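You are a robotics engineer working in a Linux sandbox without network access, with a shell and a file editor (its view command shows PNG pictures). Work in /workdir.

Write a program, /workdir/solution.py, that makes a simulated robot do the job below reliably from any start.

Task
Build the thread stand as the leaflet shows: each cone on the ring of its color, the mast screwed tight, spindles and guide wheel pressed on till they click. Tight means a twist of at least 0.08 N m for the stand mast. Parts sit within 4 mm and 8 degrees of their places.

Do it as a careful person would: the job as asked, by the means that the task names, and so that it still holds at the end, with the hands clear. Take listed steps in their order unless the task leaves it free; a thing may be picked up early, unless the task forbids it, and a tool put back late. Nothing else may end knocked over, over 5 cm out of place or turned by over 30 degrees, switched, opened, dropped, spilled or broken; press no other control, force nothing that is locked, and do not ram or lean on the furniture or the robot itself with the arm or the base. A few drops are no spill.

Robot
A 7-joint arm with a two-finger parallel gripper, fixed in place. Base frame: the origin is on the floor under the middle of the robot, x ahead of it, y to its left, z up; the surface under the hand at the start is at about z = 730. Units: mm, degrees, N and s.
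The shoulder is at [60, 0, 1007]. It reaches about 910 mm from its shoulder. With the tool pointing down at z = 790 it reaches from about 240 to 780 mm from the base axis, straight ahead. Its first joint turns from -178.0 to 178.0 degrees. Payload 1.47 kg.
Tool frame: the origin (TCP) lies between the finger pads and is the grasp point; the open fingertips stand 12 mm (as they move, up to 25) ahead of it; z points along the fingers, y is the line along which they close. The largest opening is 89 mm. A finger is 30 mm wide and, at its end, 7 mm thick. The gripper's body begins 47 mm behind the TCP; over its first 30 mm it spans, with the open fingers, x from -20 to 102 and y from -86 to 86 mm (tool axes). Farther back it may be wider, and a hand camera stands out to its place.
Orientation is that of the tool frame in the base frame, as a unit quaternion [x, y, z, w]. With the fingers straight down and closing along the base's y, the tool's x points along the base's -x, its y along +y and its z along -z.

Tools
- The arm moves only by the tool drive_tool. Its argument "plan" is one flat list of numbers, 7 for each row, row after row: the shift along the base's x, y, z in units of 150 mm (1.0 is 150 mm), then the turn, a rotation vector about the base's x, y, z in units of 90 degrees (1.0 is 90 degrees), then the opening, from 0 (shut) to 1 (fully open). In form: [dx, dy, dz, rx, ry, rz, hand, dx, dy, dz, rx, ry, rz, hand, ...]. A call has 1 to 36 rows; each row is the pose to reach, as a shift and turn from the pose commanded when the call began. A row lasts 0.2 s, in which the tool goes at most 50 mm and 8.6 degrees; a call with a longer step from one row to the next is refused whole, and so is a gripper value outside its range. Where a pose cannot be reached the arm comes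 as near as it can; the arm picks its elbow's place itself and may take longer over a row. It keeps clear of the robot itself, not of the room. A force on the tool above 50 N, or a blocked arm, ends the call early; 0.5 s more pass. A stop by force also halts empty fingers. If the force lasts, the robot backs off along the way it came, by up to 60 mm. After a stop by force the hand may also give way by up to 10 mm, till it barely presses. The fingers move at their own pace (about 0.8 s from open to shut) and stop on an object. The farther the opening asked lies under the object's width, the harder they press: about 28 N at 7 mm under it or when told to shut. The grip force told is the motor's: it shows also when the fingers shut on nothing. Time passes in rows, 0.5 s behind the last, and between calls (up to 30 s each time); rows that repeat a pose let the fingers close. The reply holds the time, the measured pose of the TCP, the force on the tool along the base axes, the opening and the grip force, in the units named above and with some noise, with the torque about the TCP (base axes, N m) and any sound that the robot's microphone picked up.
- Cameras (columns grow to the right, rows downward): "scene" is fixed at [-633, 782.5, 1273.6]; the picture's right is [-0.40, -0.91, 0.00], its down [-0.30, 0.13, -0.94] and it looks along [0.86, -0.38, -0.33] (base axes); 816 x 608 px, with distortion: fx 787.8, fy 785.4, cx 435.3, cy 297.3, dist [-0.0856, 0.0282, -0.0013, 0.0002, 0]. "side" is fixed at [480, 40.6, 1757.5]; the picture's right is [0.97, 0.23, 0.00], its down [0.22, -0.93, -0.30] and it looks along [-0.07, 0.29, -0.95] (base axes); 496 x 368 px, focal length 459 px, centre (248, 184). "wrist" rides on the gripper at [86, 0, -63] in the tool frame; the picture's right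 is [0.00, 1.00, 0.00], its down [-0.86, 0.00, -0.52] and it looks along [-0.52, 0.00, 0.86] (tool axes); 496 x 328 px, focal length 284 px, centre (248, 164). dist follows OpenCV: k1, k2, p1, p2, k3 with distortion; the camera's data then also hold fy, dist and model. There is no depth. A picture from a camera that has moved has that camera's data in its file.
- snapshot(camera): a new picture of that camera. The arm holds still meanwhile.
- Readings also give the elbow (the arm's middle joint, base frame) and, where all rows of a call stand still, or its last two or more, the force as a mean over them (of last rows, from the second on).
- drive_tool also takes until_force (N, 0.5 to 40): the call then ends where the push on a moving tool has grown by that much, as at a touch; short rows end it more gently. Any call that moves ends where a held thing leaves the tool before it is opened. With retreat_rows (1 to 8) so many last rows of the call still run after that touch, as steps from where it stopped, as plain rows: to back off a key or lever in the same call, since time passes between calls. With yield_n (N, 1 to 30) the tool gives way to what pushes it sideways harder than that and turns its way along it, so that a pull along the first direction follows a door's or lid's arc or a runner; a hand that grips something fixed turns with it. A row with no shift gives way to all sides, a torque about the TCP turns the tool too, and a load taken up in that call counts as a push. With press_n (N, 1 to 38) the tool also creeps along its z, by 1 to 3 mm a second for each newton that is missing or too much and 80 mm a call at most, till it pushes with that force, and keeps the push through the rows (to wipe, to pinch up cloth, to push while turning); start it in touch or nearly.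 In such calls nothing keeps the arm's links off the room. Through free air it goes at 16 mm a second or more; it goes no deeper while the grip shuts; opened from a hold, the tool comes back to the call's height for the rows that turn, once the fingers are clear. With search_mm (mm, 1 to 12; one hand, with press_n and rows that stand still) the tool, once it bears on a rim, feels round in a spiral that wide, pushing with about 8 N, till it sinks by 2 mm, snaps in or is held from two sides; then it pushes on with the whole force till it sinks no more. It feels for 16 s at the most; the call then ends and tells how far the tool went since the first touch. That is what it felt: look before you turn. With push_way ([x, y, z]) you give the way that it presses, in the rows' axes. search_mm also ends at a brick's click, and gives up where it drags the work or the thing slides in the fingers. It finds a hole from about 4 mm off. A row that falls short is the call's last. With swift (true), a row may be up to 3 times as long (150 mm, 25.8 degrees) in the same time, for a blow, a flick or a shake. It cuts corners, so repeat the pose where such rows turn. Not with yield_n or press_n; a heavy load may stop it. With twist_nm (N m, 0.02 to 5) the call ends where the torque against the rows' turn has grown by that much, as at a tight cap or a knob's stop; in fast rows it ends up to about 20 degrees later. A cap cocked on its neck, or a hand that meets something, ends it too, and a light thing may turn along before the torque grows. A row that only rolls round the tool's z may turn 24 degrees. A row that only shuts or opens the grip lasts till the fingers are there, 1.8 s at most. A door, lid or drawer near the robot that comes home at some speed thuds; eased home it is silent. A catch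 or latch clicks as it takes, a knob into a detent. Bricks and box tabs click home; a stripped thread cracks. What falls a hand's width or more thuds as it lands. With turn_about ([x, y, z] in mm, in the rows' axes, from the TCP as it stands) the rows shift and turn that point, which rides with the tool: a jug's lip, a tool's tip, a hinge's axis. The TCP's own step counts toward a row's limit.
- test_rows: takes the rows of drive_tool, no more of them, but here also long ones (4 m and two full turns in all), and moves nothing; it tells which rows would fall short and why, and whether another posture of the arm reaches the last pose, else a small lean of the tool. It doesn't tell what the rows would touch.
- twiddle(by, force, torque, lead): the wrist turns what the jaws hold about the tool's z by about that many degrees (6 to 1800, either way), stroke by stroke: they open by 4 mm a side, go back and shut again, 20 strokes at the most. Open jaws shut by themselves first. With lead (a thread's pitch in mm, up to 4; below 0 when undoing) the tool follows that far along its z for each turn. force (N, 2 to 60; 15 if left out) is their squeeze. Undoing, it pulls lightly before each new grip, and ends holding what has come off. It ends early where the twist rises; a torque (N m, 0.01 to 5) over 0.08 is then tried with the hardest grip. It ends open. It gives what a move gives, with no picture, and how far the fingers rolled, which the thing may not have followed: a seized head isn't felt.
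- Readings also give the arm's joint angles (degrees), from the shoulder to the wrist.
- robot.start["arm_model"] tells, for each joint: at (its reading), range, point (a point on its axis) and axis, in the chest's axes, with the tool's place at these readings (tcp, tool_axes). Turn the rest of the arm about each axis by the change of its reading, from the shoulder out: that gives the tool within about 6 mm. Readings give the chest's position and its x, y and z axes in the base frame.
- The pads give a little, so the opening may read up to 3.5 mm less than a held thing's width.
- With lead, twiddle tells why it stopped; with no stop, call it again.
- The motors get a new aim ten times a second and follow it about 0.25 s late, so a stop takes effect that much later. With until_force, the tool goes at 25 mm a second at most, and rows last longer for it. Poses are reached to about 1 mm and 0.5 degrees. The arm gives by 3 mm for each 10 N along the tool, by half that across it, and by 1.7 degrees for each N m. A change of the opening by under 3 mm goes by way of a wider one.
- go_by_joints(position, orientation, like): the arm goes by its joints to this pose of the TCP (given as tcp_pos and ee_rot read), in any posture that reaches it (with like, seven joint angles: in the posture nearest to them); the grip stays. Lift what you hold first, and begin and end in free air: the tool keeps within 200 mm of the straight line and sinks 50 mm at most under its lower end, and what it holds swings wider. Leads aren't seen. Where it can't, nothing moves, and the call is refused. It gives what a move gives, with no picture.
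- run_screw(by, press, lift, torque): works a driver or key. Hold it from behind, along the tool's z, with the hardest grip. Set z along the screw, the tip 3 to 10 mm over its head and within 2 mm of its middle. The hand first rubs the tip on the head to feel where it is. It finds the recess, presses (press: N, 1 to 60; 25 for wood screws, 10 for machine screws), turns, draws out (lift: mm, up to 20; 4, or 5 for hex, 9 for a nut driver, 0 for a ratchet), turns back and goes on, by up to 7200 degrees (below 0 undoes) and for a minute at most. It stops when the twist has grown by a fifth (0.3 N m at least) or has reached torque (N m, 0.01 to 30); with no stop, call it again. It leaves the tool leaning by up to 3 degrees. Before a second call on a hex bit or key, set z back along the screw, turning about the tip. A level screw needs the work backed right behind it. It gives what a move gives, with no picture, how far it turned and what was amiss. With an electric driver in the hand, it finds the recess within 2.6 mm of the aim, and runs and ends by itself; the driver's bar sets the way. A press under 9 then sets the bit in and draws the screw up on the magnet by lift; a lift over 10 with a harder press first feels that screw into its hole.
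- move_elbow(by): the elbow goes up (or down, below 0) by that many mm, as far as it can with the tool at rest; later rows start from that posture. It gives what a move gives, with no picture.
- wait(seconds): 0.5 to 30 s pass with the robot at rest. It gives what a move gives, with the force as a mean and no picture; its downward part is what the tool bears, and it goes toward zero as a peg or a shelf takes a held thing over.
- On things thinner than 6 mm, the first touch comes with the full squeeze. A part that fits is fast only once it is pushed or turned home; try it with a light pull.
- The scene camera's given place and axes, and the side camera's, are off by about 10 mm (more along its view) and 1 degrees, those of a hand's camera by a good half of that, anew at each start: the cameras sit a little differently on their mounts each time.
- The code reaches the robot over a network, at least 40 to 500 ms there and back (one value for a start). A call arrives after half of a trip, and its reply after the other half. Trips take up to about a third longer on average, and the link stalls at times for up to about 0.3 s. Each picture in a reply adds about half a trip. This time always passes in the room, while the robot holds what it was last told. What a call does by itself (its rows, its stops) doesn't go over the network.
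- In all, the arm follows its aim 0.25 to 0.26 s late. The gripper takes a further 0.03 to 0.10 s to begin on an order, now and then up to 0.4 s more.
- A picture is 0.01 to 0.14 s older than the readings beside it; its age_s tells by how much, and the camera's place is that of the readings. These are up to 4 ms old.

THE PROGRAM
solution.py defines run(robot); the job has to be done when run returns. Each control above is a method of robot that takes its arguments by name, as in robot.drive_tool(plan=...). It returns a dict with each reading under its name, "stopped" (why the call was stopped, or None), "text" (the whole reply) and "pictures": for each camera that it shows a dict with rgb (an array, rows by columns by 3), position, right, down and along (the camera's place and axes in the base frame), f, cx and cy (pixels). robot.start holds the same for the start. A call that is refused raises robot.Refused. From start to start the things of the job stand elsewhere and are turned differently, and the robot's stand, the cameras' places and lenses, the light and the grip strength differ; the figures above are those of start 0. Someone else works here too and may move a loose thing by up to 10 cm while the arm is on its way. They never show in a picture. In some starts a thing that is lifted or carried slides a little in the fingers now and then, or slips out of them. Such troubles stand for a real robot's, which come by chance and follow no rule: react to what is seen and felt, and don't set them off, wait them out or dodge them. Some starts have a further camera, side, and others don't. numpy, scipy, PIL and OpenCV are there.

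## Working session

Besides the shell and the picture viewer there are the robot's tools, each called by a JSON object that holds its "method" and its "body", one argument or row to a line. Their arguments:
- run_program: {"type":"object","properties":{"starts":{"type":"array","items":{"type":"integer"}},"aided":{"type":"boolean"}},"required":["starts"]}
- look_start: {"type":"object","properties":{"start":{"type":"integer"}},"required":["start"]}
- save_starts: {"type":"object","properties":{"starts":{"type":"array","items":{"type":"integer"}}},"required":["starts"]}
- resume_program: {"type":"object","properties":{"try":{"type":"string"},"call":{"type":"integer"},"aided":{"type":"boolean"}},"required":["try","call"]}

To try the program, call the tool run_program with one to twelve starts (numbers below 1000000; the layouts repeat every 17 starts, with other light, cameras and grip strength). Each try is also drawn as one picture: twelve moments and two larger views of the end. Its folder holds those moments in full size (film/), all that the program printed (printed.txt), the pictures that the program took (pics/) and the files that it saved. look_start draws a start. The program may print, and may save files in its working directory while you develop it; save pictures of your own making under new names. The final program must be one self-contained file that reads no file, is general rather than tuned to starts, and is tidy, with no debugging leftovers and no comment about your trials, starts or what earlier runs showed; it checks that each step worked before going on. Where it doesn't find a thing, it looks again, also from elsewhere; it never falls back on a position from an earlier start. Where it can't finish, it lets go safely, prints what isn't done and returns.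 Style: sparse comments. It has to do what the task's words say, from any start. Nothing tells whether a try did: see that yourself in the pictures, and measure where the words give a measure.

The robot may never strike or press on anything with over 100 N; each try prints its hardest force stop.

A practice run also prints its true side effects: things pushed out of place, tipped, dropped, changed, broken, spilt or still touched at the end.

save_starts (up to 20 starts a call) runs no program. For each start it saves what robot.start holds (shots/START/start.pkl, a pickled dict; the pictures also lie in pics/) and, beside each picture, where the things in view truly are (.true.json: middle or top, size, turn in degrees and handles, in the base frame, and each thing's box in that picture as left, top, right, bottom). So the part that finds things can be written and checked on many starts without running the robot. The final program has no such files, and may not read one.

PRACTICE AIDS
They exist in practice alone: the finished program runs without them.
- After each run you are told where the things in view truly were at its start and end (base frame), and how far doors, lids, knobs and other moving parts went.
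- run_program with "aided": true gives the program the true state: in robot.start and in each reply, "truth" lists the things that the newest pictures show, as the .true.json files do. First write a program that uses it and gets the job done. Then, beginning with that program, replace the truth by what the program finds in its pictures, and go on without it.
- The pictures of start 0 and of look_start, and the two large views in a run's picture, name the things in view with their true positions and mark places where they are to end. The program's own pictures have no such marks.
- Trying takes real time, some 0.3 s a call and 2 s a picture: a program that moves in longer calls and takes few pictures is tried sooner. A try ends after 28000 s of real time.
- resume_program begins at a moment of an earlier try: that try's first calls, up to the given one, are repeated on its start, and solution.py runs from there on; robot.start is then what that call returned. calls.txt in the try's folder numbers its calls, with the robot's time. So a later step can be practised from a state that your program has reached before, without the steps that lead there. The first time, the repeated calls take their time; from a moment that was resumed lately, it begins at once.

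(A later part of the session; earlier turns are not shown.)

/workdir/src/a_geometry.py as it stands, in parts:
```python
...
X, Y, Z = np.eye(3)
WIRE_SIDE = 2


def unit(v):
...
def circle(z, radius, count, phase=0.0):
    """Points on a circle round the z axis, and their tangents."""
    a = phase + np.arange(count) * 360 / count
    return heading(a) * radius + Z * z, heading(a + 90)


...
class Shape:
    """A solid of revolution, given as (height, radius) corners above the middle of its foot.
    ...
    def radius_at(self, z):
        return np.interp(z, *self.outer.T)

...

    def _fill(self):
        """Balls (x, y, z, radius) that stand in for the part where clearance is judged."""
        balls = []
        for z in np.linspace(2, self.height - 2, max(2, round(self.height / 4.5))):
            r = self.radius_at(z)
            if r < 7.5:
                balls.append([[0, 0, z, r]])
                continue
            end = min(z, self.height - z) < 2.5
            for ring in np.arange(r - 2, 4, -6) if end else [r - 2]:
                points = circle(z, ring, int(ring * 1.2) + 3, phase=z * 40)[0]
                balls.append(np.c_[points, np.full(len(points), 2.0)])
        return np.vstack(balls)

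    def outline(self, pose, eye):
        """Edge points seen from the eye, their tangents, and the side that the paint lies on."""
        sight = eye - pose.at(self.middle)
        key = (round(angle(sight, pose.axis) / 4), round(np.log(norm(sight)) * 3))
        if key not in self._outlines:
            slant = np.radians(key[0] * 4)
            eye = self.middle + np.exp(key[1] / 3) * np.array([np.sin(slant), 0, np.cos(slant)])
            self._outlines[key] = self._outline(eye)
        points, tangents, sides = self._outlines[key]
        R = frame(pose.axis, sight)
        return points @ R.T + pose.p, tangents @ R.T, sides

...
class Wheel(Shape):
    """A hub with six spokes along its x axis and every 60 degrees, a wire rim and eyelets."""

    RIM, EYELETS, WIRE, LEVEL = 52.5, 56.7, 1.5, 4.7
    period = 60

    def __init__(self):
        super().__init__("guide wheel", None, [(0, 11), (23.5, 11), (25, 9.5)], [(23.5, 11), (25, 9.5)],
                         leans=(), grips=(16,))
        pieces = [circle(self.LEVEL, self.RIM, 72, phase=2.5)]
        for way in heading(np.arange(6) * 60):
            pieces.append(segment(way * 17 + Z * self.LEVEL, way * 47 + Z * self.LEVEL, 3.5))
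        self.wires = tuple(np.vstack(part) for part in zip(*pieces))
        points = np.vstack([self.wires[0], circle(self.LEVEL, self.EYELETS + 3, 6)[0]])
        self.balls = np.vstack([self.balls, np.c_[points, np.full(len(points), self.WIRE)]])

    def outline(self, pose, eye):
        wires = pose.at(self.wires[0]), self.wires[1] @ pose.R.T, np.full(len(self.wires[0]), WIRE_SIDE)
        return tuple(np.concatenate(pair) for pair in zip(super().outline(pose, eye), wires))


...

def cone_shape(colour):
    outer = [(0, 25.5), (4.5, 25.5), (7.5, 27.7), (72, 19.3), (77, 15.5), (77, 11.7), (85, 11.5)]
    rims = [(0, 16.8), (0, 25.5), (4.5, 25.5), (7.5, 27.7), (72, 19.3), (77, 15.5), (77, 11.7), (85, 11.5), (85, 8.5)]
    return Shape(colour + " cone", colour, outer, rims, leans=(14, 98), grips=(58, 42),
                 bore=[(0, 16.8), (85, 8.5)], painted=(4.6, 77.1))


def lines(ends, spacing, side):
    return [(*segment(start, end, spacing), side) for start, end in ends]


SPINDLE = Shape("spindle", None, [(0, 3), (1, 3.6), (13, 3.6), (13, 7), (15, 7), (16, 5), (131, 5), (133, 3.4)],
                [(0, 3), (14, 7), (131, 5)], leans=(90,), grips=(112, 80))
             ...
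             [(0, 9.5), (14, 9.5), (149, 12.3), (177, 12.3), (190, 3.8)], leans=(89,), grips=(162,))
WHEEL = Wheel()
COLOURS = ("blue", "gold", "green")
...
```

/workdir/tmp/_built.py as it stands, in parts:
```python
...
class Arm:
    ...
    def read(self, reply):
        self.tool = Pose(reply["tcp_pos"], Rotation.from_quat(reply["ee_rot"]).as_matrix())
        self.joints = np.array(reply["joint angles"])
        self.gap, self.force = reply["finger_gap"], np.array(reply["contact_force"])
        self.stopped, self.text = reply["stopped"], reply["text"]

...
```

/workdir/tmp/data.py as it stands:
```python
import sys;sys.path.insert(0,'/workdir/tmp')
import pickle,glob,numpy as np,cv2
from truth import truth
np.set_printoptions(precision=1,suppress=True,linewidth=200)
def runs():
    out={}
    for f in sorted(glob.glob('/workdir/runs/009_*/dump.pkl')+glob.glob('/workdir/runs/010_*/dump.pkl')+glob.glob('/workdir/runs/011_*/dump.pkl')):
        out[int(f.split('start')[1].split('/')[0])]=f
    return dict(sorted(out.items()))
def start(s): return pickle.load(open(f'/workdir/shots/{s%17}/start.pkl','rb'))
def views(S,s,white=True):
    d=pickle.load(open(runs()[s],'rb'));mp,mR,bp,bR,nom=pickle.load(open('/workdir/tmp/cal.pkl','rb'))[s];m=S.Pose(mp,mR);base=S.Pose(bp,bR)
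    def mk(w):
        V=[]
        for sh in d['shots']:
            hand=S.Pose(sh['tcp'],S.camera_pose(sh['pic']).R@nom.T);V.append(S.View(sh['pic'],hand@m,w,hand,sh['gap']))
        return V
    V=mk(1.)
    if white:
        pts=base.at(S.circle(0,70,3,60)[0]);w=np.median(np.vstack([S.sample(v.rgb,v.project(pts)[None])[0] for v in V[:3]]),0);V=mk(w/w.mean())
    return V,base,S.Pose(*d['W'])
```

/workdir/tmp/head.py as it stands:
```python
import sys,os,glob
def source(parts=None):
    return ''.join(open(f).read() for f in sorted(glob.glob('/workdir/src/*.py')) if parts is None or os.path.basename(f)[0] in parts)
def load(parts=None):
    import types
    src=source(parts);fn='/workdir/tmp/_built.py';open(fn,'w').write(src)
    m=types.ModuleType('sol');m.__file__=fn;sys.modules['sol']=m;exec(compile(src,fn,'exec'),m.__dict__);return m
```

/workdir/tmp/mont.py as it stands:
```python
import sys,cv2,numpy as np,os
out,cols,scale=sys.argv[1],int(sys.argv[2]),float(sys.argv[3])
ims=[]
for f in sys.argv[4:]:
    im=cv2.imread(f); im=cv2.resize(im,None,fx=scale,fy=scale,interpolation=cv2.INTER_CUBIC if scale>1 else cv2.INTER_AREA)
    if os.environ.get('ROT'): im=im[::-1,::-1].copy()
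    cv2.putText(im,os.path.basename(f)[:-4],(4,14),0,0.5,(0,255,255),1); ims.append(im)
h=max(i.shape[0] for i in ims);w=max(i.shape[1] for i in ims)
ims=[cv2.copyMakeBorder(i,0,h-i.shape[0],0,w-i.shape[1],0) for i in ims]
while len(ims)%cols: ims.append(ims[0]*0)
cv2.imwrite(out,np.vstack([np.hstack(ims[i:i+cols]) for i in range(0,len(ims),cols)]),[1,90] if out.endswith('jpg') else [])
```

View /workdir/start0/pics/000_scene.png

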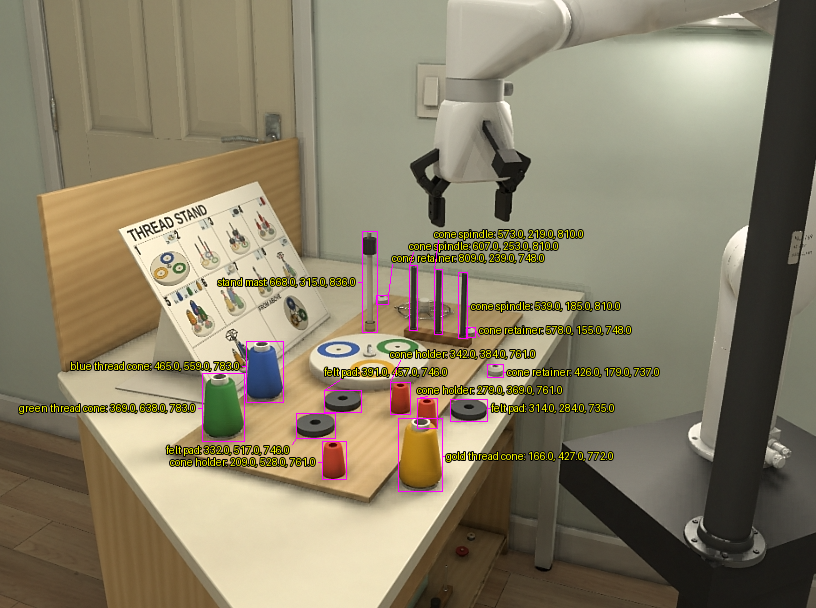

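```bash
cd /workdir && tail -n +75 runs/008_start1/solution.py | cut -c1-260; cut -c1-230 runs/008_start1/printed.txt | head -120
```

```text
    def free(w,z=1000):
        x.grip(w);x.go(x.pose()[0]*[1,1,0]+[0,0,z])
    for k,sx in (('y',412),('b',460),('g',508)):
        o=pick([sx,-200],843,10,zup=1030)
        x.go([*H[k],1030]);x.align([*H[k],o+20],R);x.press(8,rows=10);x.press(14,rows=3);free(30)
    for k,xy in (('y',[500,97]),('b',[434,266])):
        o=pick(xy,743,54,down(160),op=14)
        x.go([*H[k],1010],Q);x.align([*H[k],o+143],Q,.8);x.snap();x.go([*H[k],840],v=5,until_force=6);x.snap();free(68);x.tr('felt pad',H[k])
    for k,xy in (('y',[470,192]),('b',[389,-9])):
        o=pick(xy,765,26)
        x.go([*H[k],1010],Q);x.align([*H[k],o+143],Q,.6);x.snap();x.go([*H[k],840],v=5,until_force=6);x.snap();free(45);x.tr('cone holder',H[k])
    for k,xy,nm in (('y',[584,172],'gold'),('b',[384,114],'blue')):
        o=pick(xy,795,44,zup=1000)
        x.go([*H[k],1010],Q);x.align([*H[k],o+143],Q,.8);x.snap();x.go([*H[k],840],v=5,until_force=6);x.snap();free(64);x.tr(nm+' thread cone',H[k])
    for k,xy in (('y',[463,-299]),):
        o=pick(xy,743,27,Q)
        x.go([*H[k],1010],Q);x.align([*H[k],o+143],Q,.5);x.snap();x.press(4,rows=15);x.press(10);x.snap();free(45);x.tr('cone retainer',H[k])
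    C=np.array([525,-49.7]);R=down(120)
    o=pick([595,-200],895,25,R,zup=1080)
    x.go([*C,1080]);x.go([*C,1000]);x.align([*C,o+40],R,.5);x.snap();x.press(4);x.snap();x.tr('stand mast',C)
    for i in range(2):
        x.rep('tw',robot.twiddle(by=1440,force=15,torque=0.15,lead=1.25));print(x.r['joint angles']);x.tr('stand mast',C);x.tr('cone spindle',H['b'])
    x.sync(*x.pose());x.h=.5;x.go(x.cp+[0,0,100]);x.go([500,-150,1050],R)
    o=pick([584.4,-371.9],749,22,R,zup=1020);x.snap()
    x.go([*C,1030]);x.align([*C,o+220],R,.5);x.snap();x.press(4);x.press(8);x.press(14);x.snap();free(45,1080);x.snap();x.snap('scene')
    x.save()
align 2 [ 0.    0.   -0.51]
grip 15.2 [412.1, -200.0, 867.4] F [0.0, -0.3, 0.0] T [0.0, -0.02, 0.02] gap 9.7 28.0  
align 2 [0.1 0.4 0. ]
press 8 {} 26.3 [496.1, 0.6, 871.4] F [-2.8, -1.0, 8.5] T [-0.03, 0.19, 0.0] gap 9.7 27.6  ['heard: snap']
press 14 {} 27.5 [496.3, 0.6, 871.4] F [-4.1, -1.1, 13.9] T [-0.01, 0.25, 0.01] gap 9.7 28.0  
grip 29.2 [496.1, 0.5, 871.3] F [0.1, -0.6, 0.5] T [-0.01, 0.01, -0.01] gap 29.6 0.0  
align 2 [ 0.4  -0.4  -1.91]
grip 40.8 [460.4, -200.4, 865.8] F [1.2, 0.3, 0.6] T [0.01, 0.02, -0.03] gap 9.6 28.3  
align 5 [ 0.3  0.2 -1.6]
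press 8 {} 54.0 [583.4, -50.1, 869.1] F [-2.6, -1.8, 7.9] T [0.02, 0.16, 0.01] gap 9.6 28.0  ['heard: snap']
press 14 {} 55.2 [583.6, -50.1, 869.1] F [-6.5, -1.4, 15.2] T [0.05, 0.25, -0.02] gap 9.6 27.9  
grip 57.0 [583.4, -50.1, 869.1] F [0.9, -0.7, 0.6] T [0.02, 0.01, 0.0] gap 29.5 0.1  
align 11 [-0.1  -0.9  -0.51]
grip 76.3 [508.0, -200.8, 867.2] F [0.1, -0.1, -1.1] T [-0.01, -0.02, -0.01] gap 9.8 27.6  
align 0 [ 0.  -0.4 -4. ]
press 8 {} 85.2 [496.0, -100.7, 870.5] F [-1.7, -1.4, 8.6] T [-0.01, 0.11, -0.03] gap 9.8 28.0  ['heard: snap']
press 14 {} 86.4 [496.1, -100.8, 870.5] F [-4.5, -2.2, 13.1] T [0.06, 0.19, 0.01] gap 9.8 27.5  
grip 88.0 [496.0, -100.8, 870.5] F [-0.3, -0.1, -0.2] T [0.0, -0.01, 0.01] gap 29.2 0.1  
align 2 [-0.4   0.1  -4.04]
grip 100.6 [500.7, 98.4, 763.5] F [-0.6, 1.4, 3.9] T [-0.05, 0.08, -0.08] gap 53.5 27.6  
align 4 [ 0.6  0.  -0.7]
go 114.3 [494.8, 2.6, 834.5] F [-0.4, 0.5, 2.6] T [0.03, -0.06, 0.01] gap 53.5 27.6  
grip 115.7 [494.5, 2.4, 834.5] F [1.7, 1.7, 2.7] T [-0.04, 0.09, 0.02] gap 67.4 0.0  
   TRUTH felt pad [496.0, 1.0, 766.0] 0 [761.0, 771.0]
align 2 [-0.3   0.5  -0.84]
grip 128.3 [434.0, 265.8, 764.1] F [-0.3, 0.2, 0.1] T [0.01, 0.02, 0.02] gap 54.2 27.1  
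align 1 [-0.3 -0.6 -0.9]
go 140.6 [583.2, -52.1, 837.9] F [-0.3, -0.4, -0.1] T [0.0, -0.05, 0.0] gap 54.2 28.3  
grip 142.1 [583.1, -52.2, 838.0] F [1.1, 0.2, 0.6] T [0.0, -0.02, -0.01] gap 67.6 0.0  
   TRUTH felt pad [583.0, -50.0, 766.0] 0 [761.0, 771.0]
align 2 [ 0.   -0.3   0.08]
grip 155.5 [470.2, 191.8, 790.1] F [-0.6, 0.6, -0.6] T [0.0, -0.05, 0.01] gap 25.7 27.6  
align 2 [ 0.1 -0.2 -0.6]
go 170.0 [495.7, 1.1, 841.2] F [-0.9, -2.0, -0.1] T [-0.1, 0.05, 0.0] gap 25.7 27.6  
grip 171.4 [496.8, 1.6, 841.1] F [0.3, -0.6, -0.3] T [-0.02, -0.02, 0.02] gap 44.9 0.0  
   TRUTH cone holder [495.0, 0.0, 791.0] 0 [771.0, 811.0]
align 2 [0.4  0.   0.48]
grip 184.7 [389.1, -8.9, 790.1] F [0.3, 0.3, -0.2] T [-0.01, 0.0, -0.02] gap 25.6 28.1  
align 3 [-0.3  0.5 -0.5]
go 199.9 [583.5, -49.3, 840.5] F [-0.7, 0.2, 0.3] T [-0.01, 0.04, 0.03] gap 25.6 28.1  
grip 201.2 [583.9, -49.7, 839.6] F [-0.7, 0.9, -0.8] T [-0.02, 0.01, 0.03] gap 44.4 0.1  
   TRUTH cone holder [583.0, -49.0, 791.0] 0 [771.0, 811.0]
align 2 [ 0.3  -0.4  -0.01]
grip 214.4 [584.4, 171.8, 818.5] F [0.6, 0.4, 1.4] T [0.01, -0.02, -0.01] gap 43.6 27.1  
align 2 [ 0.3 -0.2 -0.4]
go 229.5 [495.3, -0.5, 848.3] F [-0.8, 0.1, 0.9] T [0.0, 0.02, 0.01] gap 43.6 27.9 stopped in row 25: the force on the tool changed by as much as was asked; the commanded po 
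grip 230.9 [495.3, -0.5, 848.3] F [-0.3, 0.4, 0.1] T [-0.01, 0.0, 0.0] gap 64.1 0.1  
   TRUTH gold thread cone [495.0, -1.0, 813.0] 0 [771.0, 856.0]
align 2 [-0.1  -0.1   0.79]
grip 244.5 [384.0, 113.9, 819.2] F [0.0, -0.4, 0.0] T [-0.02, 0.01, 0.04] gap 43.4 27.5  
align 0 [ 0.2  0.5 -1.7]
go 258.0 [583.7, -48.8, 849.3] F [0.2, -0.1, 0.3] T [-0.01, 0.01, -0.02] gap 43.4 27.9 stopped in row 25: the force on the tool changed by as much as was asked; the commanded po 
grip 259.4 [583.7, -48.8, 849.3] F [-0.1, -0.1, 0.1] T [0.01, 0.0, 0.01] gap 63.6 0.1  
   TRUTH blue thread cone [583.0, -49.0, 813.0] 0 [771.0, 856.0]
align 1 [ 0.   -0.5   0.82]
grip 271.1 [463.0, -299.5, 768.7] F [-0.2, -0.4, 0.4] T [-0.02, -0.01, 0.03] gap 26.8 28.5  
align 11 [-0.8 -0.5  0.5]
press 4 {} 292.4 [495.4, 0.1, 887.2] F [1.3, -0.3, -0.5] T [-0.01, 0.02, 0.01] gap 26.8 28.2  
press 10 {} 294.9 [496.6, 0.1, 883.7] F [-1.9, 0.1, 11.3] T [-0.05, 0.04, 0.01] gap 26.8 28.2  
grip 296.9 [496.4, 0.1, 883.7] F [0.6, 0.2, 0.4] T [-0.02, 0.02, 0.01] gap 45.0 0.1  
   TRUTH cone retainer [496.0, 0.0, 863.0] 0 [856.0, 870.0]
align 3 [ 0.4   0.3  -0.75]
grip 310.0 [595.3, -199.8, 918.9] F [-0.6, -0.4, -0.2] T [0.0, -0.02, 0.01] gap 24.7 27.7  
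align 8 [ 0.3  0.  -1.1]
press 4 {} 326.9 [525.0, -49.6, 947.6] F [-0.3, -1.6, 3.5] T [-0.02, 0.06, 0.01] gap 24.7 27.7  
   TRUTH stand mast [525.0, -50.0, 866.0] 0 [770.0, 961.0]
tw 389.0 [525.2, -49.7, 944.0] F [0.7, 0.3, -0.2] T [-0.01, -0.01, 0.01] gap 37.5 0.0  ['fingers rolled: 1000.0', 'strokes: 7']
[-2.2, 1.1, -4.0, 119.6, 0.2, 59.3, 154.2]
   TRUTH stand mast [525.0, -50.0, 862.0] 0 [767.0, 958.0]
   TRUTH cone spindle [583.0, -50.0, 815.0] 0 [748.0, 881.0]
tw 440.9 [525.0, -50.1, 942.3] F [0.3, 0.7, -0.4] T [0.01, 0.0, 0.01] gap 37.5 0.1 the twist at the wrist rose to the torque asked for ['fingers rolled: 440.0', 'strokes: 6']
[-3.3, 1.6, -3.0, 119.2, 0.4, 59.9, 0.9]
   TRUTH stand mast [525.0, -50.0, 861.0] 0 [765.0, 956.0]
   TRUTH cone spindle [583.0, -50.0, 815.0] 0 [748.0, 881.0]
align 1 [ 0.2   0.2  -0.72]
grip 454.5 [584.6, -371.7, 773.2] F [-0.6, -0.3, -0.7] T [0.03, 0.0, -0.01] gap 21.7 28.6  
align 4 [ 0.   0.3 -0.4]
press 4 {} 468.0 [524.9, -48.8, 986.7] F [-2.4, 1.0, 4.6] T [0.0, 0.09, -0.01] gap 21.7 28.3  
press 8 {} 470.6 [524.4, -48.7, 975.6] F [-3.1, 0.0, 5.7] T [-0.01, 0.11, 0.02] gap 21.7 27.5  ['heard: snap']
press 14 {} 473.2 [524.5, -48.7, 975.2] F [-6.4, 0.3, 12.6] T [-0.02, 0.12, -0.01] gap 21.7 27.6  
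grip 475.0 [524.3, -48.7, 975.2] F [0.0, 0.6, 0.2] T [-0.02, 0.02, -0.04] gap 45.1 0.1  
```

View /workdir/runs/008_start1/film.png

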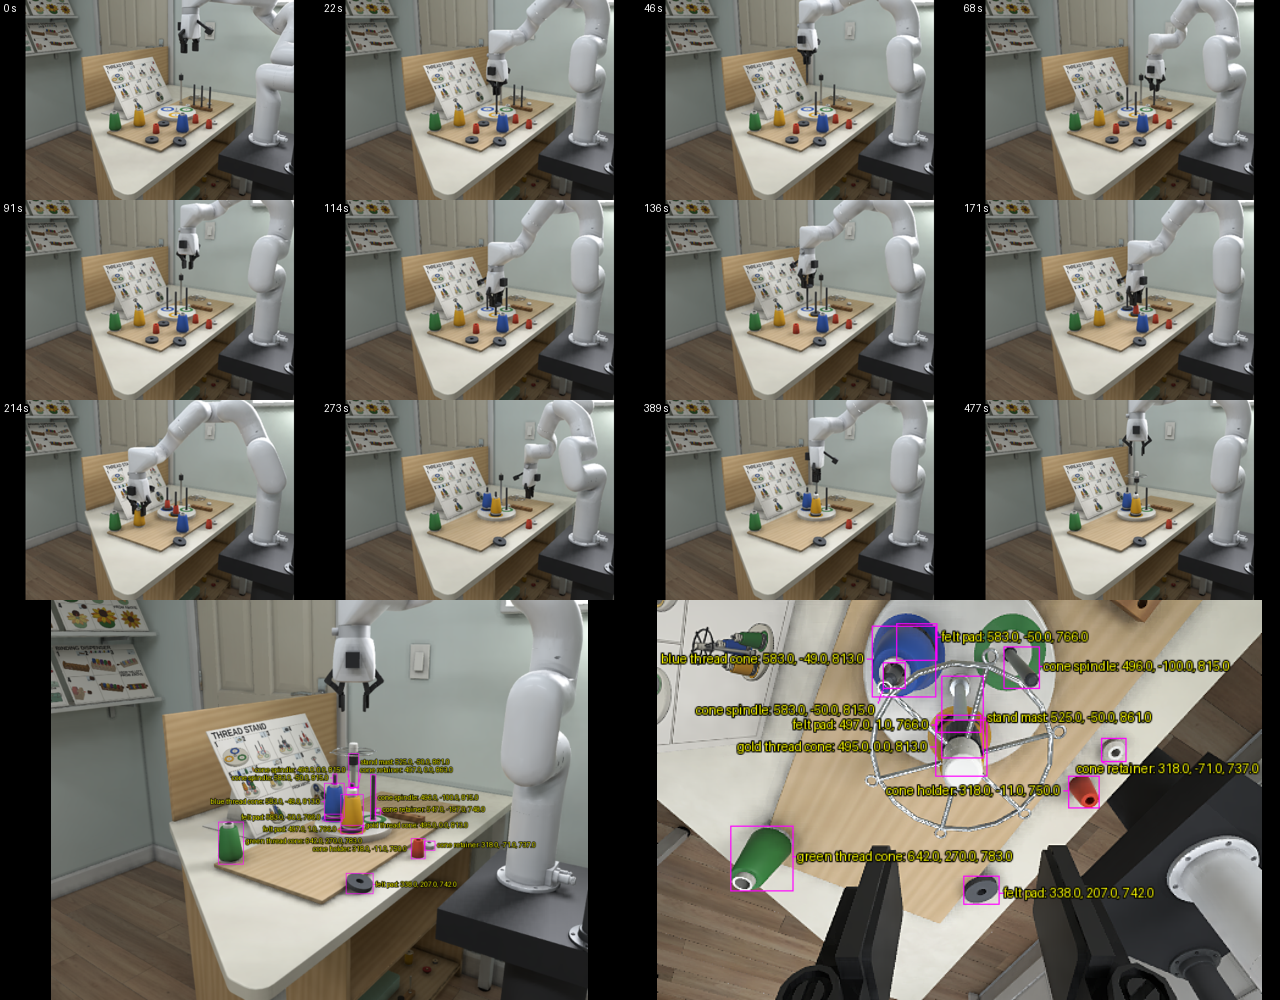

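```bash
cd /workdir && ls runs/008_start1/pics | grep png | head -80 | tr '\n' ' '; python3 - <<'E'
import pickle,cv2,numpy as np
log,shots=pickle.load(open('/workdir/runs/008_start1/dump.pkl','rb'))
idx=[0,1,6,7,8,9,16,18,26,28,36,38,41,43,50,53]
ims=[]
for i in idx:
    im=shots[i][1]['rgb'][...,::-1].copy();cv2.putText(im,str(i),(5,20),0,.7,(0,0,255),2);ims.append(im)
cv2.imwrite('/workdir/tmp/m.jpg',np.vstack([np.hstack(ims[i:i+4]) for i in range(0,16,4)]))
E
sed -n 66,76p runs/008_start1/solution.py
```

```text
000_scene.png 000_side.png 000_wrist.png 006_wrist.png 013_wrist.png 031_wrist.png 038_wrist.png 059_wrist.png 077_wrist.png 092_wrist.png 099_wrist.png 110_wrist.png 113_wrist.png 116_wrist.png 121_wrist.png 128_wrist.png 135_wrist.png 137_wrist.png 141_wrist.png 145_wrist.png 152_wrist.png 160_wrist.png 162_wrist.png 166_wrist.png 170_wrist.png 177_wrist.png 186_wrist.png 188_wrist.png 192_wrist.png 196_wrist.png 203_wrist.png 210_wrist.png 213_wrist.png 216_wrist.png 220_wrist.png 227_wrist.png 232_wrist.png 235_wrist.png 238_wrist.png 242_wrist.png 247_wrist.png 266_wrist.png 269_wrist.png 272_wrist.png 277_wrist.png 284_wrist.png 299_wrist.png 301_wrist.png 302_wrist.png 305_wrist.png 306_wrist.png 309_wrist.png 310_wrist.png 316_wrist.png 321_wrist.png 324_wrist.png 332_wrist.png 336_wrist.png 339_wrist.png 340_scene.png def tip(g): return 12+np.sqrt(55**2-(35.47-(89-g)/2)**2)-42.04
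def run(robot):
    x=Y(robot);R=down(90);Q=down(180)
    x.r=robot.go_by_joints(position=[500,-50,1000],orientation=list(R.as_quat()),like=[0,0,0,90,0,90,90]);x.sync([500,-50,1000],R)
    H={'b':np.array([583,-49.7]),'y':np.array([496,.3]),'g':np.array([496,-99.9])}
    def pick(xy,ztip,w,R=R,zup=1010,op=18):
        z=ztip+tip(w)
        x.go([*x.cp[:2],zup]);x.go([*xy,zup],R,h=min(1,(w+op)/89.1));x.go([*xy,z+55]);x.snap();x.go([*xy,z],v=20);x.align([*xy,z],R,.6);x.grip(0);x.snap()
        p=x.pose()[0];x.go([*xy,z+40],v=10);x.go([*xy,zup]);return p[2]
    def free(w,z=1000):
        x.grip(w);x.go(x.pose()[0]*[1,1,0]+[0,0,z])
```

View /workdir/tmp/m.jpg

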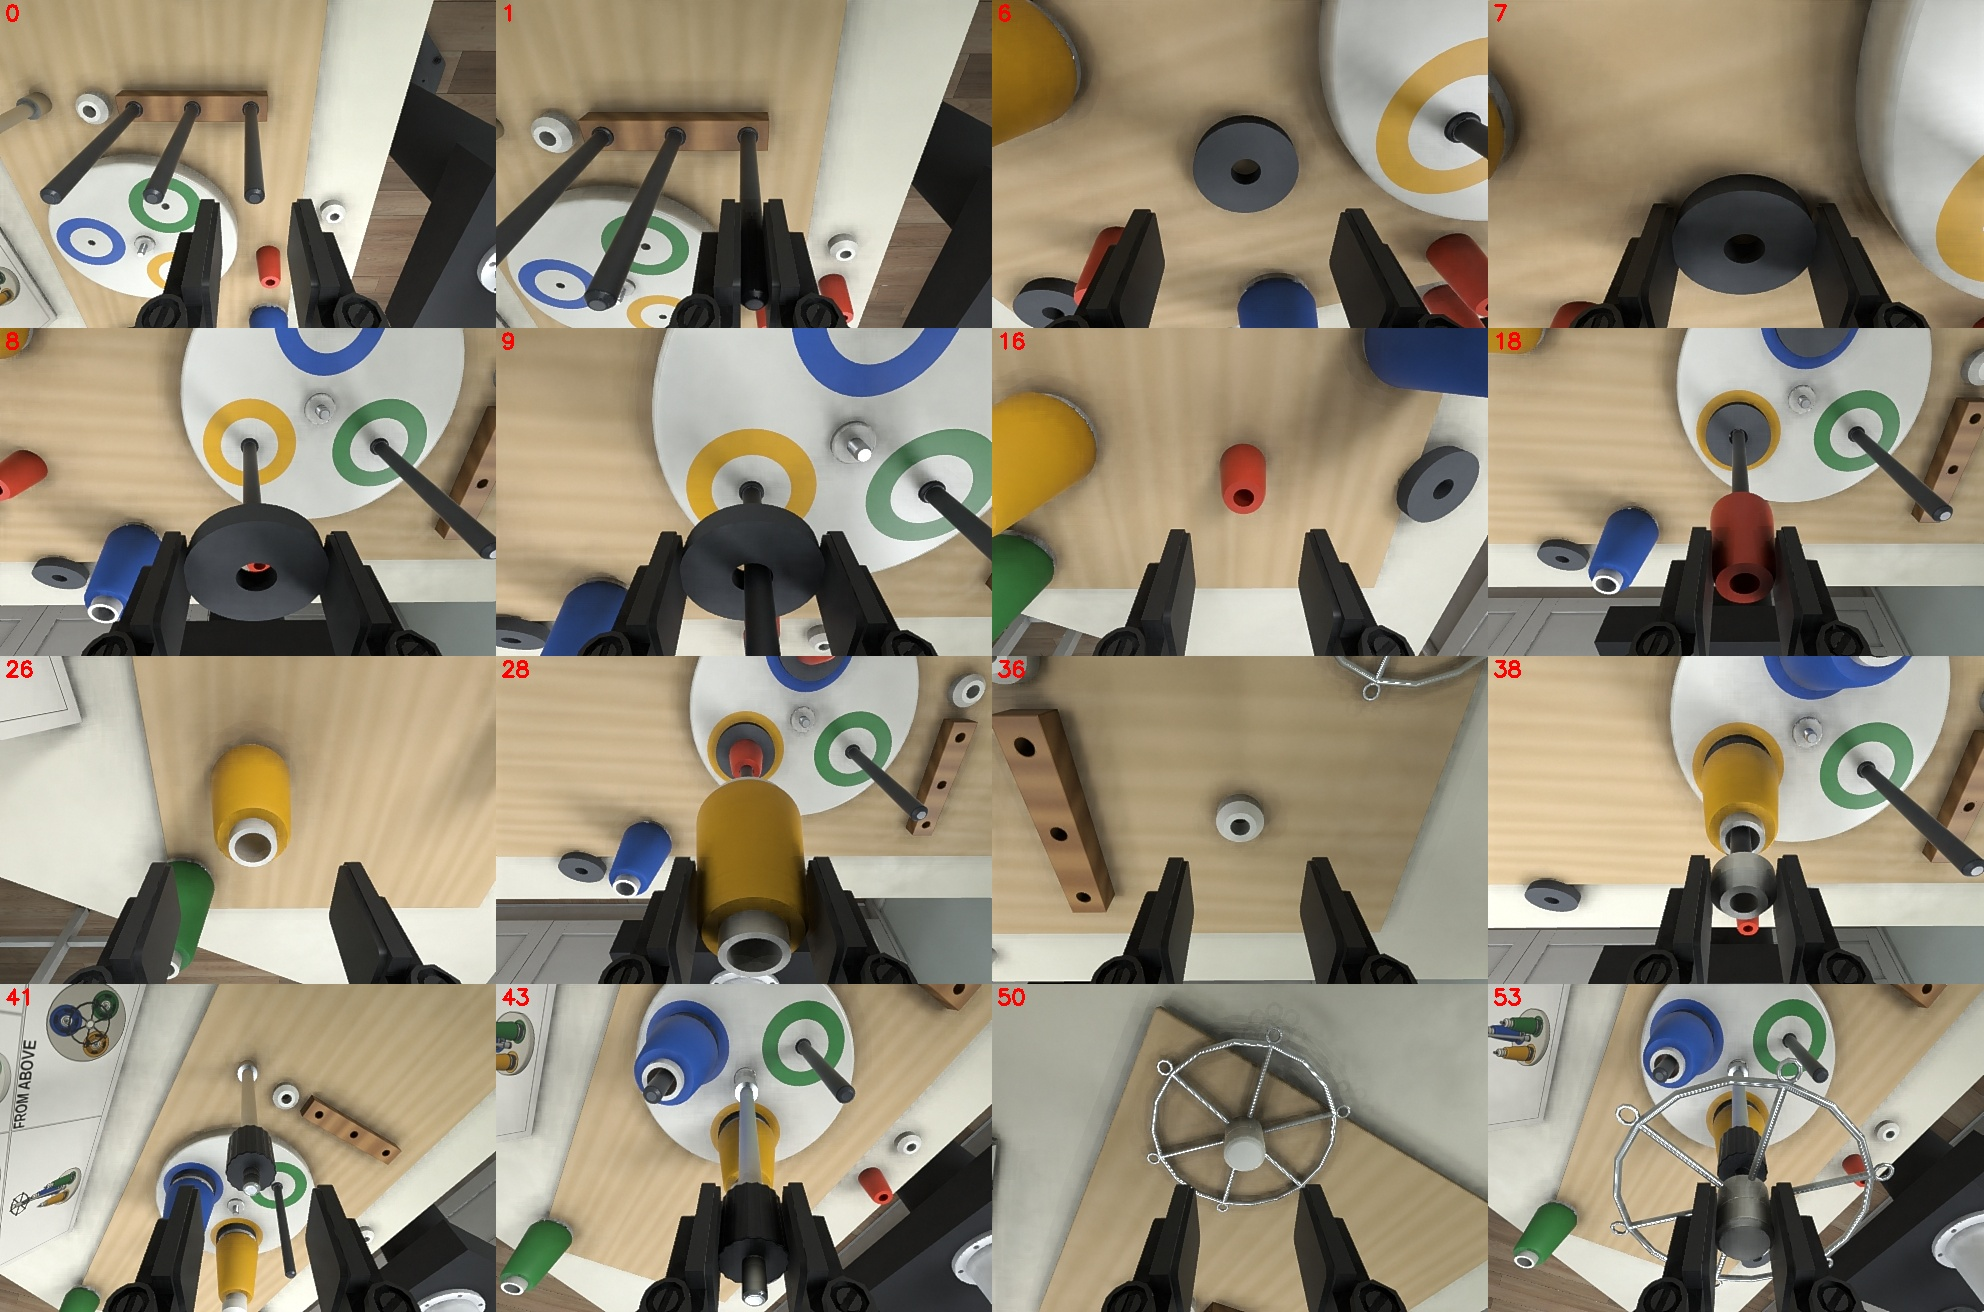

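```bash
cd /workdir && python3 tmp/mont.py tmp/m.jpg 4 0.5 shots/{0,1,2,3,5,6,7,9,11,13,15,16}/pics/000_scene.png; python3 - <<'E'
import pickle,numpy as np
np.set_printoptions(precision=1,suppress=True,linewidth=200)
for s in range(17):
    d=pickle.load(open(f'/workdir/shots/{s}/start.pkl','rb'))
    print(s,{k:np.array(v['position']) for k,v in d['pictures'].items() if k!='wrist'})
print(d['arm_model']);print(d['text'])
E
```

```text
0 {'scene': array([-633. ,  782.5, 1273.6]), 'side': array([ 480. ,   40.6, 1757.5])}
1 {'scene': array([-172.7,  995.5, 1203. ]), 'side': array([ 711.4,   42.4, 1764.4])}
2 {'scene': array([-493.5,  309.5, 1160.2]), 'side': array([ 371.2,   66. , 1874.6])}
3 {'scene': array([-801.3,  605.9, 1104.4]), 'side': array([ 184.5,  314.4, 1810.3])}
4 {'scene': array([ -45.1,  790.9, 1057.1]), 'side': array([ 671. , -191.3, 1763.9])}
5 {'scene': array([ -87.2,  789.6, 1094.1]), 'side': array([ 243. ,  160.4, 1842.5])}
6 {'scene': array([-602.7,  443.1, 1098.8]), 'side': array([ 174.4,  156.8, 1786.6])}
7 {'scene': array([-446.5,  646.5, 1268.8]), 'side': array([ 239.2,  215.6, 1810.1])}
8 {'scene': array([-500. ,  453.6, 1291.2]), 'side': array([ 513.4,   86.1, 2201.5])}
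9 {'scene': array([-623.8,  681.6, 1075.9]), 'side': array([ 206.4,  129.8, 1826.8])}
10 {'scene': array([-420.6,  569.7, 1187.9]), 'side': array([ 317.3,  119.1, 1767.9])}
11 {'scene': array([-498.2,  286.4, 1115.2]), 'side': array([ 398.1,   26.5, 1812.2])}
12 {'scene': array([-807.7,  710.2, 1154.4]), 'side': array([  -7.4,  281.7, 2134. ])}
13 {'scene': array([-447.8,  504.9, 1209.1]), 'side': array([ 293.6, -106.6, 2092.1])}
14 {'scene': array([-556.1,  739. , 1180.2]), 'side': array([ 147.5,  112.1, 2172. ])}
15 {'scene': array([-459.4,  690.4, 1266.8]), 'side': array([ 110. ,  266. , 1814.9])}
16 {'scene': array([  54.8,  771.2, 1109.8]), 'side': array([ 139.5,  -13.9, 1820.9])}
{'at': [-54.27, -11.73, -0.85, 119.93, -0.18, 71.8, 124.96], 'range': [[-175.0, 175.0], [-116.0, 118.0], [-175.0, 175.0], [-3.0, 181.0], [-175.0, 175.0], [-95.0, 178.0], [-175.0, 175.0]], 'point': [[60.0, 0.0, 0.0], [60.0, 0.0, 0.0], [25.2, 48.4, 286.9], [54.6, 6.2, 297.6], [254.7, -280.5, 264.2], [254.7, -280.5, 264.2], [298.3, -342.8, 167.2]], 'axis': [[0.0, 0.0, 1.0], [0.8118, 0.584, 0.0], [-0.1187, 0.165, 0.9791], [0.8201, 0.5722, 0.003], [0.5443, -0.7786, -0.3123], [0.8196, 0.573, 0.0], [0.0, -0.0001, -1.0]], 'slides': [False, False, False, False, False, False, False], 'tcp': [298.3, -342.8, 17.4], 'tool_axes': [[-1.0, -0.0001, 0.0], [-0.0001, 1.0, -0.0001], [0.0, -0.0001, -1.0]]}
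clock: 0.0
tcp_pos: [298.4, -342.6, 1024.4]
ee_rot: [0.0, 1.0, 0.0, 0.0]
contact_force: [0.6, 0.5, -0.1]
torque: [0.02, 0.01, -0.02]
finger_gap: 88.8
grasp_force: 0.1
joint angles: [-54.3, -11.7, -0.8, 119.9, -0.2, 71.8, 125.0]
elbow: [56.0, 8.4, 1306.1]
chest position: [0.1, -0.0, 1007.0]
chest axes: [[1.0, 0.0, 0.0], [0.0, 1.0, 0.0], [0.0, 0.0, 1.0]]
```

View /workdir/tmp/m.jpg

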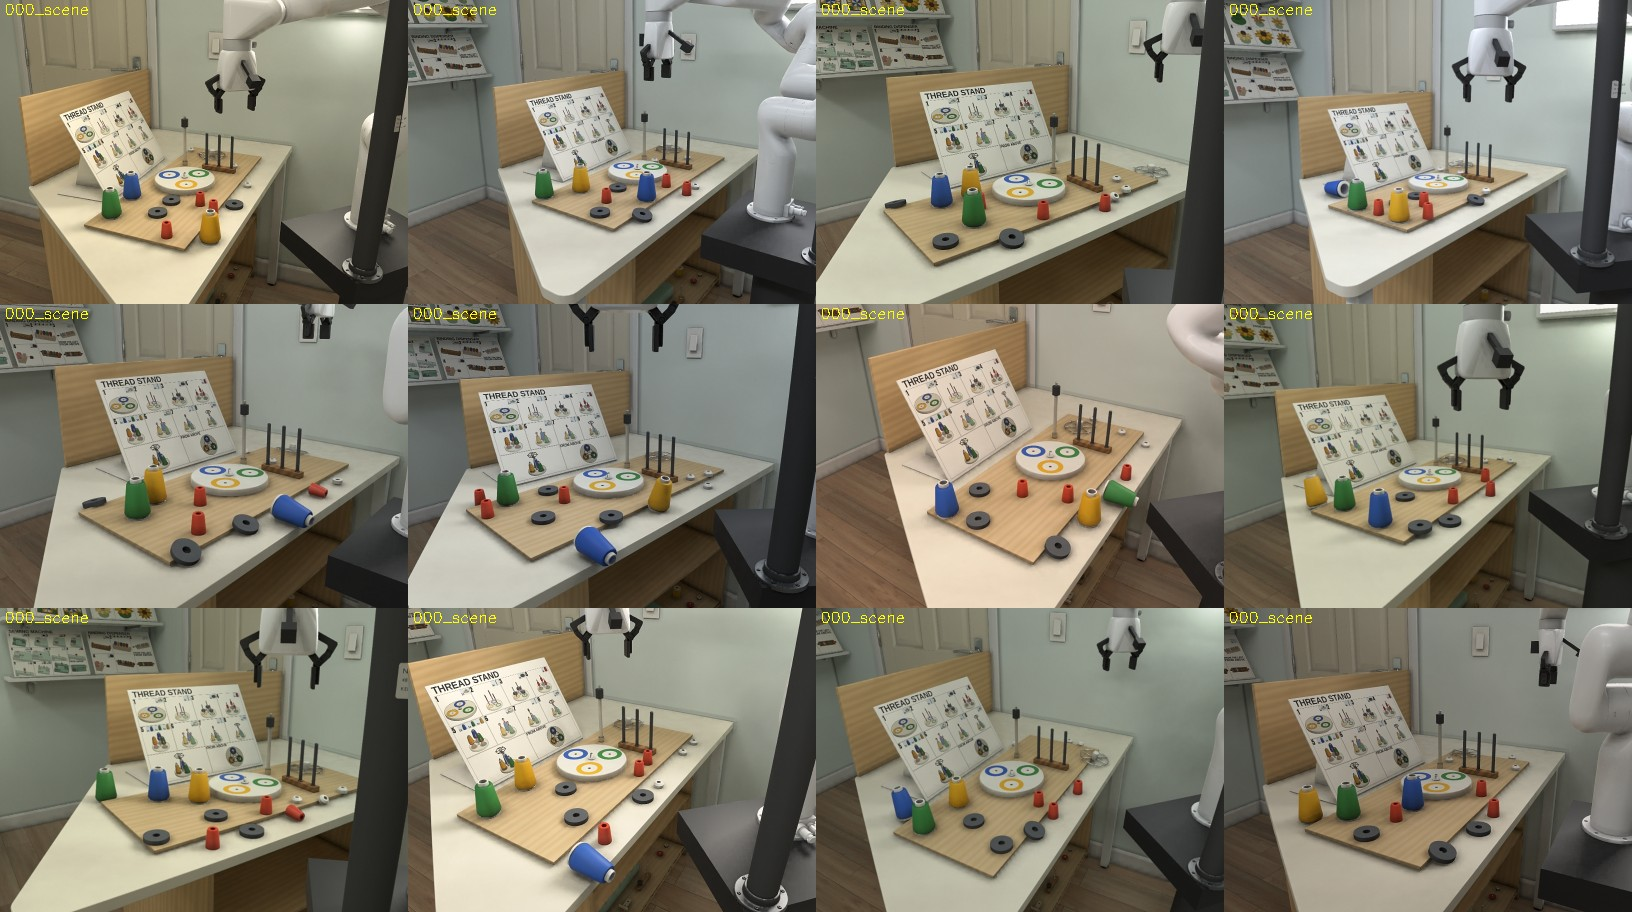

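```bash
cd /workdir && python3 - <<'E'
import re
s=open('src/a_geometry.py').read()
a=s.index('def cone_shape');b=s.index('def lines')
s=s[:a]+'''def cone_shape(colour):
    outer = [(0, 24.8), (4.9, 24.8), (9.3, 27.8), (74.5, 19.2), (76.6, 17), (76.6, 11.6), (85, 11.6)]
    rims = [(0, 17), (0, 24.8), (4.9, 24.8), (9.3, 27.8), (74.5, 19.2), (76.6, 11.6), (85, 11.6), (85, 8.4)]
    return Shape(colour + " cone", colour, outer, rims, leans=(14, 98), grips=(58, 42),
                 bore=[(0, 17), (85, 8.4)], painted=(5, 76.7))


'''+s[b:]
a=s.index('SPINDLE = Shape');b=s.index('WHEEL = Wheel()')
s=s[:a]+'''SPINDLE = Shape("spindle", None, [(0, 3), (1, 3.6), (13, 3.6), (13, 7), (15, 7), (16, 4.7), (131, 4.7), (133, 3.4)],
                [(0, 3), (13.5, 6.9), (131, 4.7)], leans=(91,), grips=(112, 80))
PAD = Shape("felt pad", "dark", [(0, 27), (10, 27)], [(0.5, 27), (10, 27), (0, 7.5), (10, 7.5)],
            leans=(20, 90), grips=(5, 7.5), bore=[(0, 7.5), (10, 7.5)])
HOLDER = Shape("cone holder", "red", [(0, 14.8), (39, 11.3), (40, 10.5)], [(0, 14.8), (39.8, 10.6), (0, 5.1), (40, 5.1)],
               leans=(25, 95, 180), grips=(28, 18), bore=[(0, 5.1), (40, 5.1)])
RETAINER = Shape("retainer", None, [(0, 13.3), (8.5, 13.3), (14, 9)],
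                 [(0, 13.3), (8.5, 13.3), (14, 9), (0, 5), (14, 5)],
                 leans=(39, 90, 180), grips=(5, 6.5), bore=[(0, 5), (14, 5)])
MAST = Shape("mast", None, [(0, 9.5), (15.4, 9.5), (15.4, 5.2), (150, 5.2), (150, 12.2), (177.5, 12.2), (177.5, 4), (190.5, 4)],
             [(0, 9.5), (15.4, 9.5), (150, 12.2), (177.5, 12.2), (190, 3.8)], leans=(89,), grips=(164,))
'''+s[b:]
s=s.replace('RIM, EYELETS, WIRE, LEVEL = 52.5, 56.7, 1.5, 4.7','RIM, EYELETS, WIRE, LEVEL = 51.3, 56.7, 1.5, 3.6')
s=s.replace('''[(0, 11), (23.5, 11), (25, 9.5)], [(23.5, 11), (25, 9.5)],
                         leans=(), grips=(16,))''','''[(0, 10.8), (24, 10.8)], [(24, 10.8)], leans=(), grips=(18, 14))''')
a=s.index('    def _fill');b=s.index('    def outline(self, pose, eye):\n        """Edge')
s=s[:a]+'''    def _fill(self):
        """Balls (x, y, z, radius) that stand in for the part where clearance is judged."""
        rings = [(z, self.radius_at(z) - BALL) for z in np.linspace(BALL, self.height - BALL, round(self.height / 4.5))]
        rings += [(z, inner) for z, r in (rings[0], rings[-1]) for inner in np.arange(r - 6, 3, -6)]
        points = np.vstack([circle(z, r, int(r * 1.2) + 3, phase=z * 40)[0] for z, r in rings])
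        return np.c_[points, np.full(len(points), BALL)]

'''+s[b:]
s=s.replace('WIRE_SIDE = 2\n','WIRE_SIDE = 2\nBALL = 2.0\n')
s=s.replace('np.full(len(points), self.WIRE)]])','np.full(len(points), BALL)]])')
open('src/a_geometry.py','w').write(s)
E
cat tmp/t_shape.py | head -30; cat tmp/t_crop.py; cat tmp/t_cal.py
```

```text
import sys;sys.path.insert(0,'/workdir/tmp')
from data import *
import head,time,collections
np.set_printoptions(precision=2)
S=head.load('abcd')
NAME={'cone spindle':S.SPINDLE,'felt pad':S.PAD,'cone holder':S.HOLDER,'cone retainer':S.RETAINER,'stand mast':S.MAST,**{c+' thread cone':S.CONES[c] for c in S.COLOURS}}
R=collections.defaultdict(list);N=collections.Counter()
for s in runs():
    V,b,W=views(S,s);b.p[2]=761;B=S.Bench(b);Th=[]
    for t in truth(s):
        sh=NAME[t['name']];p=np.array(t['centre'])
        if t['tilt']==0: p[2]=B.standing_height(sh,p*1.) if sh is S.SPINDLE else (741 if t['foot_top_z'][0]>735 else 730);Th.append(S.Thing(sh,S.Pose(p)))
        elif 'thread' in t['name'] and s in(5,6,7,13): Th.append(B.examine(sh,p,V,[]))
    if s in (0,1,3,4,6,7,9,10,11,13): Th+=B.search(S.WHEEL,1,V,W.at([300,40,0]),100)[:1]
    for th in Th:
        sh=th.shape;vs=S.best_views(th.middle,V,5);oth=[o for o in Th if o is not th]
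        th.pose=S.fit(sh,th.pose,vs,oth,(3,3,.01,.01,.01,3) if th.pose.tilt<1 else (1,1,1,5,5,5),spans=(3,2))
        for v in vs:
            o=S.visible_outline(sh,th.pose,v,oth)
            if len(o[0])<5: continue
            def key(L,T):
                r=np.hypot(L[0],L[1])
                if sh is S.WHEEL and r>12: return ('wire rim' if r>50 else 'spoke',0,0)
                if abs(T[2])<.1: return ('rim',round(L[2],1),round(r,1))
                i=np.searchsorted(sh.outer[:,0],L[2]);return ('side',round(sh.outer[i-1,0],1),round(sh.outer[i,0],1))
            Ls=th.pose.local(o[0]);Ts=o[1]@th.pose.R;ks=[(sh.name.split()[-1],)+key(L,T) for L,T in zip(Ls,Ts)]
            for k,sv in zip(ks,v.shows(o[0])): N[k]+=sv
            P,n,f,w=v.edges(sh.colour,o,2.5)
            for p,nn,ff,ww in zip(P,n,f,w):
                i=np.linalg.norm(o[0]-p,axis=1).argmin();L=Ls[i];rad=th.pose.R@S.unit(L*[1,1,0]);px=v.project(p);a=(v.project(p+rad*.1)-px)@nn*10;c=(v.project(p+th.pose.axis*.1)-px)@nn*10;k=ks[i]
import sys;sys.path.insert(0,'/workdir/tmp')
from data import *
import head,time
S=head.load('abcd')
def crop(v,p,shape=None,pose=None,r=30,k=160):
    c=v.project(p);h=r*v.f/S.norm(p-v.camera.p);g=np.linspace(-h,h,k);px=np.dstack(np.meshgrid(g,g))+c
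    im=cv2.remap(v.rgb,px.astype(np.float32),None,cv2.INTER_CUBIC).clip(0,255).astype(np.uint8)[...,::-1].copy()
    if shape:
        o=shape.outline(pose,v.camera.p)
        for q,s in zip((v.project(o[0])-c+h)/(2*h)*(k-1),o[2]): cv2.circle(im,tuple(q.round().astype(int)),1,(0,255,0) if s else (0,0,255),-1)
    return im
if __name__=='__main__':
  rows=[]
  for s,name,sel,sh in [(0,'cone retainer',lambda t:t['centre'][0]==578,S.RETAINER),(12,'cone retainer',lambda t:t['centre'][0]==737,S.RETAINER),(5,'cone retainer',lambda t:t['tilt']>170,S.RETAINER),(13,'cone retainer',lambda t:1,S.RETAINER),(9,'cone retainer',lambda t:t['tilt']>20,S.RETAINER),(11,'cone retainer',lambda t:t['tilt']>20,S.RETAINER),(4,'cone holder',lambda t:t['tilt']>20,S.HOLDER),(8,'green thread cone',lambda t:1,S.CONES['green']),(3,'blue thread cone',lambda t:1,S.CONES['blue']),(6,'blue thread cone',lambda t:1,S.CONES['blue'])]:
    V,b,W=views(S,s);b.p[2]=761;B=S.Bench(b);t=[t for t in truth(s) if t['name']==name and sel(t)][0];p=np.array(t['centre'])
    th=B.examine(sh,p,V,[]);vs=S.best_views(p,V,3);r=sh.size*1.5
    ims=sum([[crop(v,p,r=r),crop(v,p,sh,th.pose,r=r)] for v in vs],[]);ims+=[ims[0]*0]*(6-len(ims));rows.append(np.hstack(ims));print(s,t['tilt'],th.pose.tilt,th.middle-p,th.score)
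  cv2.imwrite('tmp/m.png',np.hstack([np.vstack(rows[:5]),np.vstack(rows[5:])]))
import sys;sys.path.insert(0,'/workdir/tmp')
from data import *
import head,time
S=head.load('abc')
out={}
for s,f in runs().items():
    d=pickle.load(open(f,'rb'));st=start(s);W=S.Pose(*d['W'])
    ch=S.Chain(st);nom=ch.tool.R.T@S.camera_pose(st['pictures']['wrist']).R;mount=S.Pose(S.CAMERA_PLACE,nom)
    t=time.time();r=[]
    for cam in ('scene','side','wrist'):
        p=st['pictures'][cam];sc,b=S.find_rings(S.View(p,S.camera_pose(p)),761,np.array([400,100]),600)
        r.append('%s %.2f %4.0f %3.0f'%(cam,sc,S.norm((b.p-W.p)[:2]),S.wrap(S.bearing(b.R[:,0])-S.bearing(W.R[:,1]))))
    t1=time.time()
    V=[]
    for sh in d['shots']:
        hand=S.Pose(sh['tcp'],S.camera_pose(sh['pic']).R@nom.T);V.append(S.View(sh['pic'],hand@mount,1.,hand,sh['gap']))
    R=[S.find_rings(v,761,W.p+[20,10,0],200) for v in V[:3]]
    b=R[0][1];b.p=np.mean([x[1].p for x in R],0)
    m,b,res=S.calibrate(V[:3],mount,b)
    for v in V: v.camera=v.hand@m
    m2,b2,res2=S.calibrate(V,m,b)
    print(s,r,'%.1fs'%(t1-t),'%.2f'%R[0][0],m.p-mount.p,(m2.p-m.p),b.p-W.p,b2.p-W.p,'%.2f %.2f %.2f %.1fs'%(S.wrap(S.bearing(b2.R[:,0])-S.bearing(W.R[:,1])),res,res2,time.time()-t1))
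    out[s]=(m2.p,m2.R,b2.p,b2.R,nom)
pickle.dump(out,open('/workdir/tmp/cal.pkl','wb'))
```

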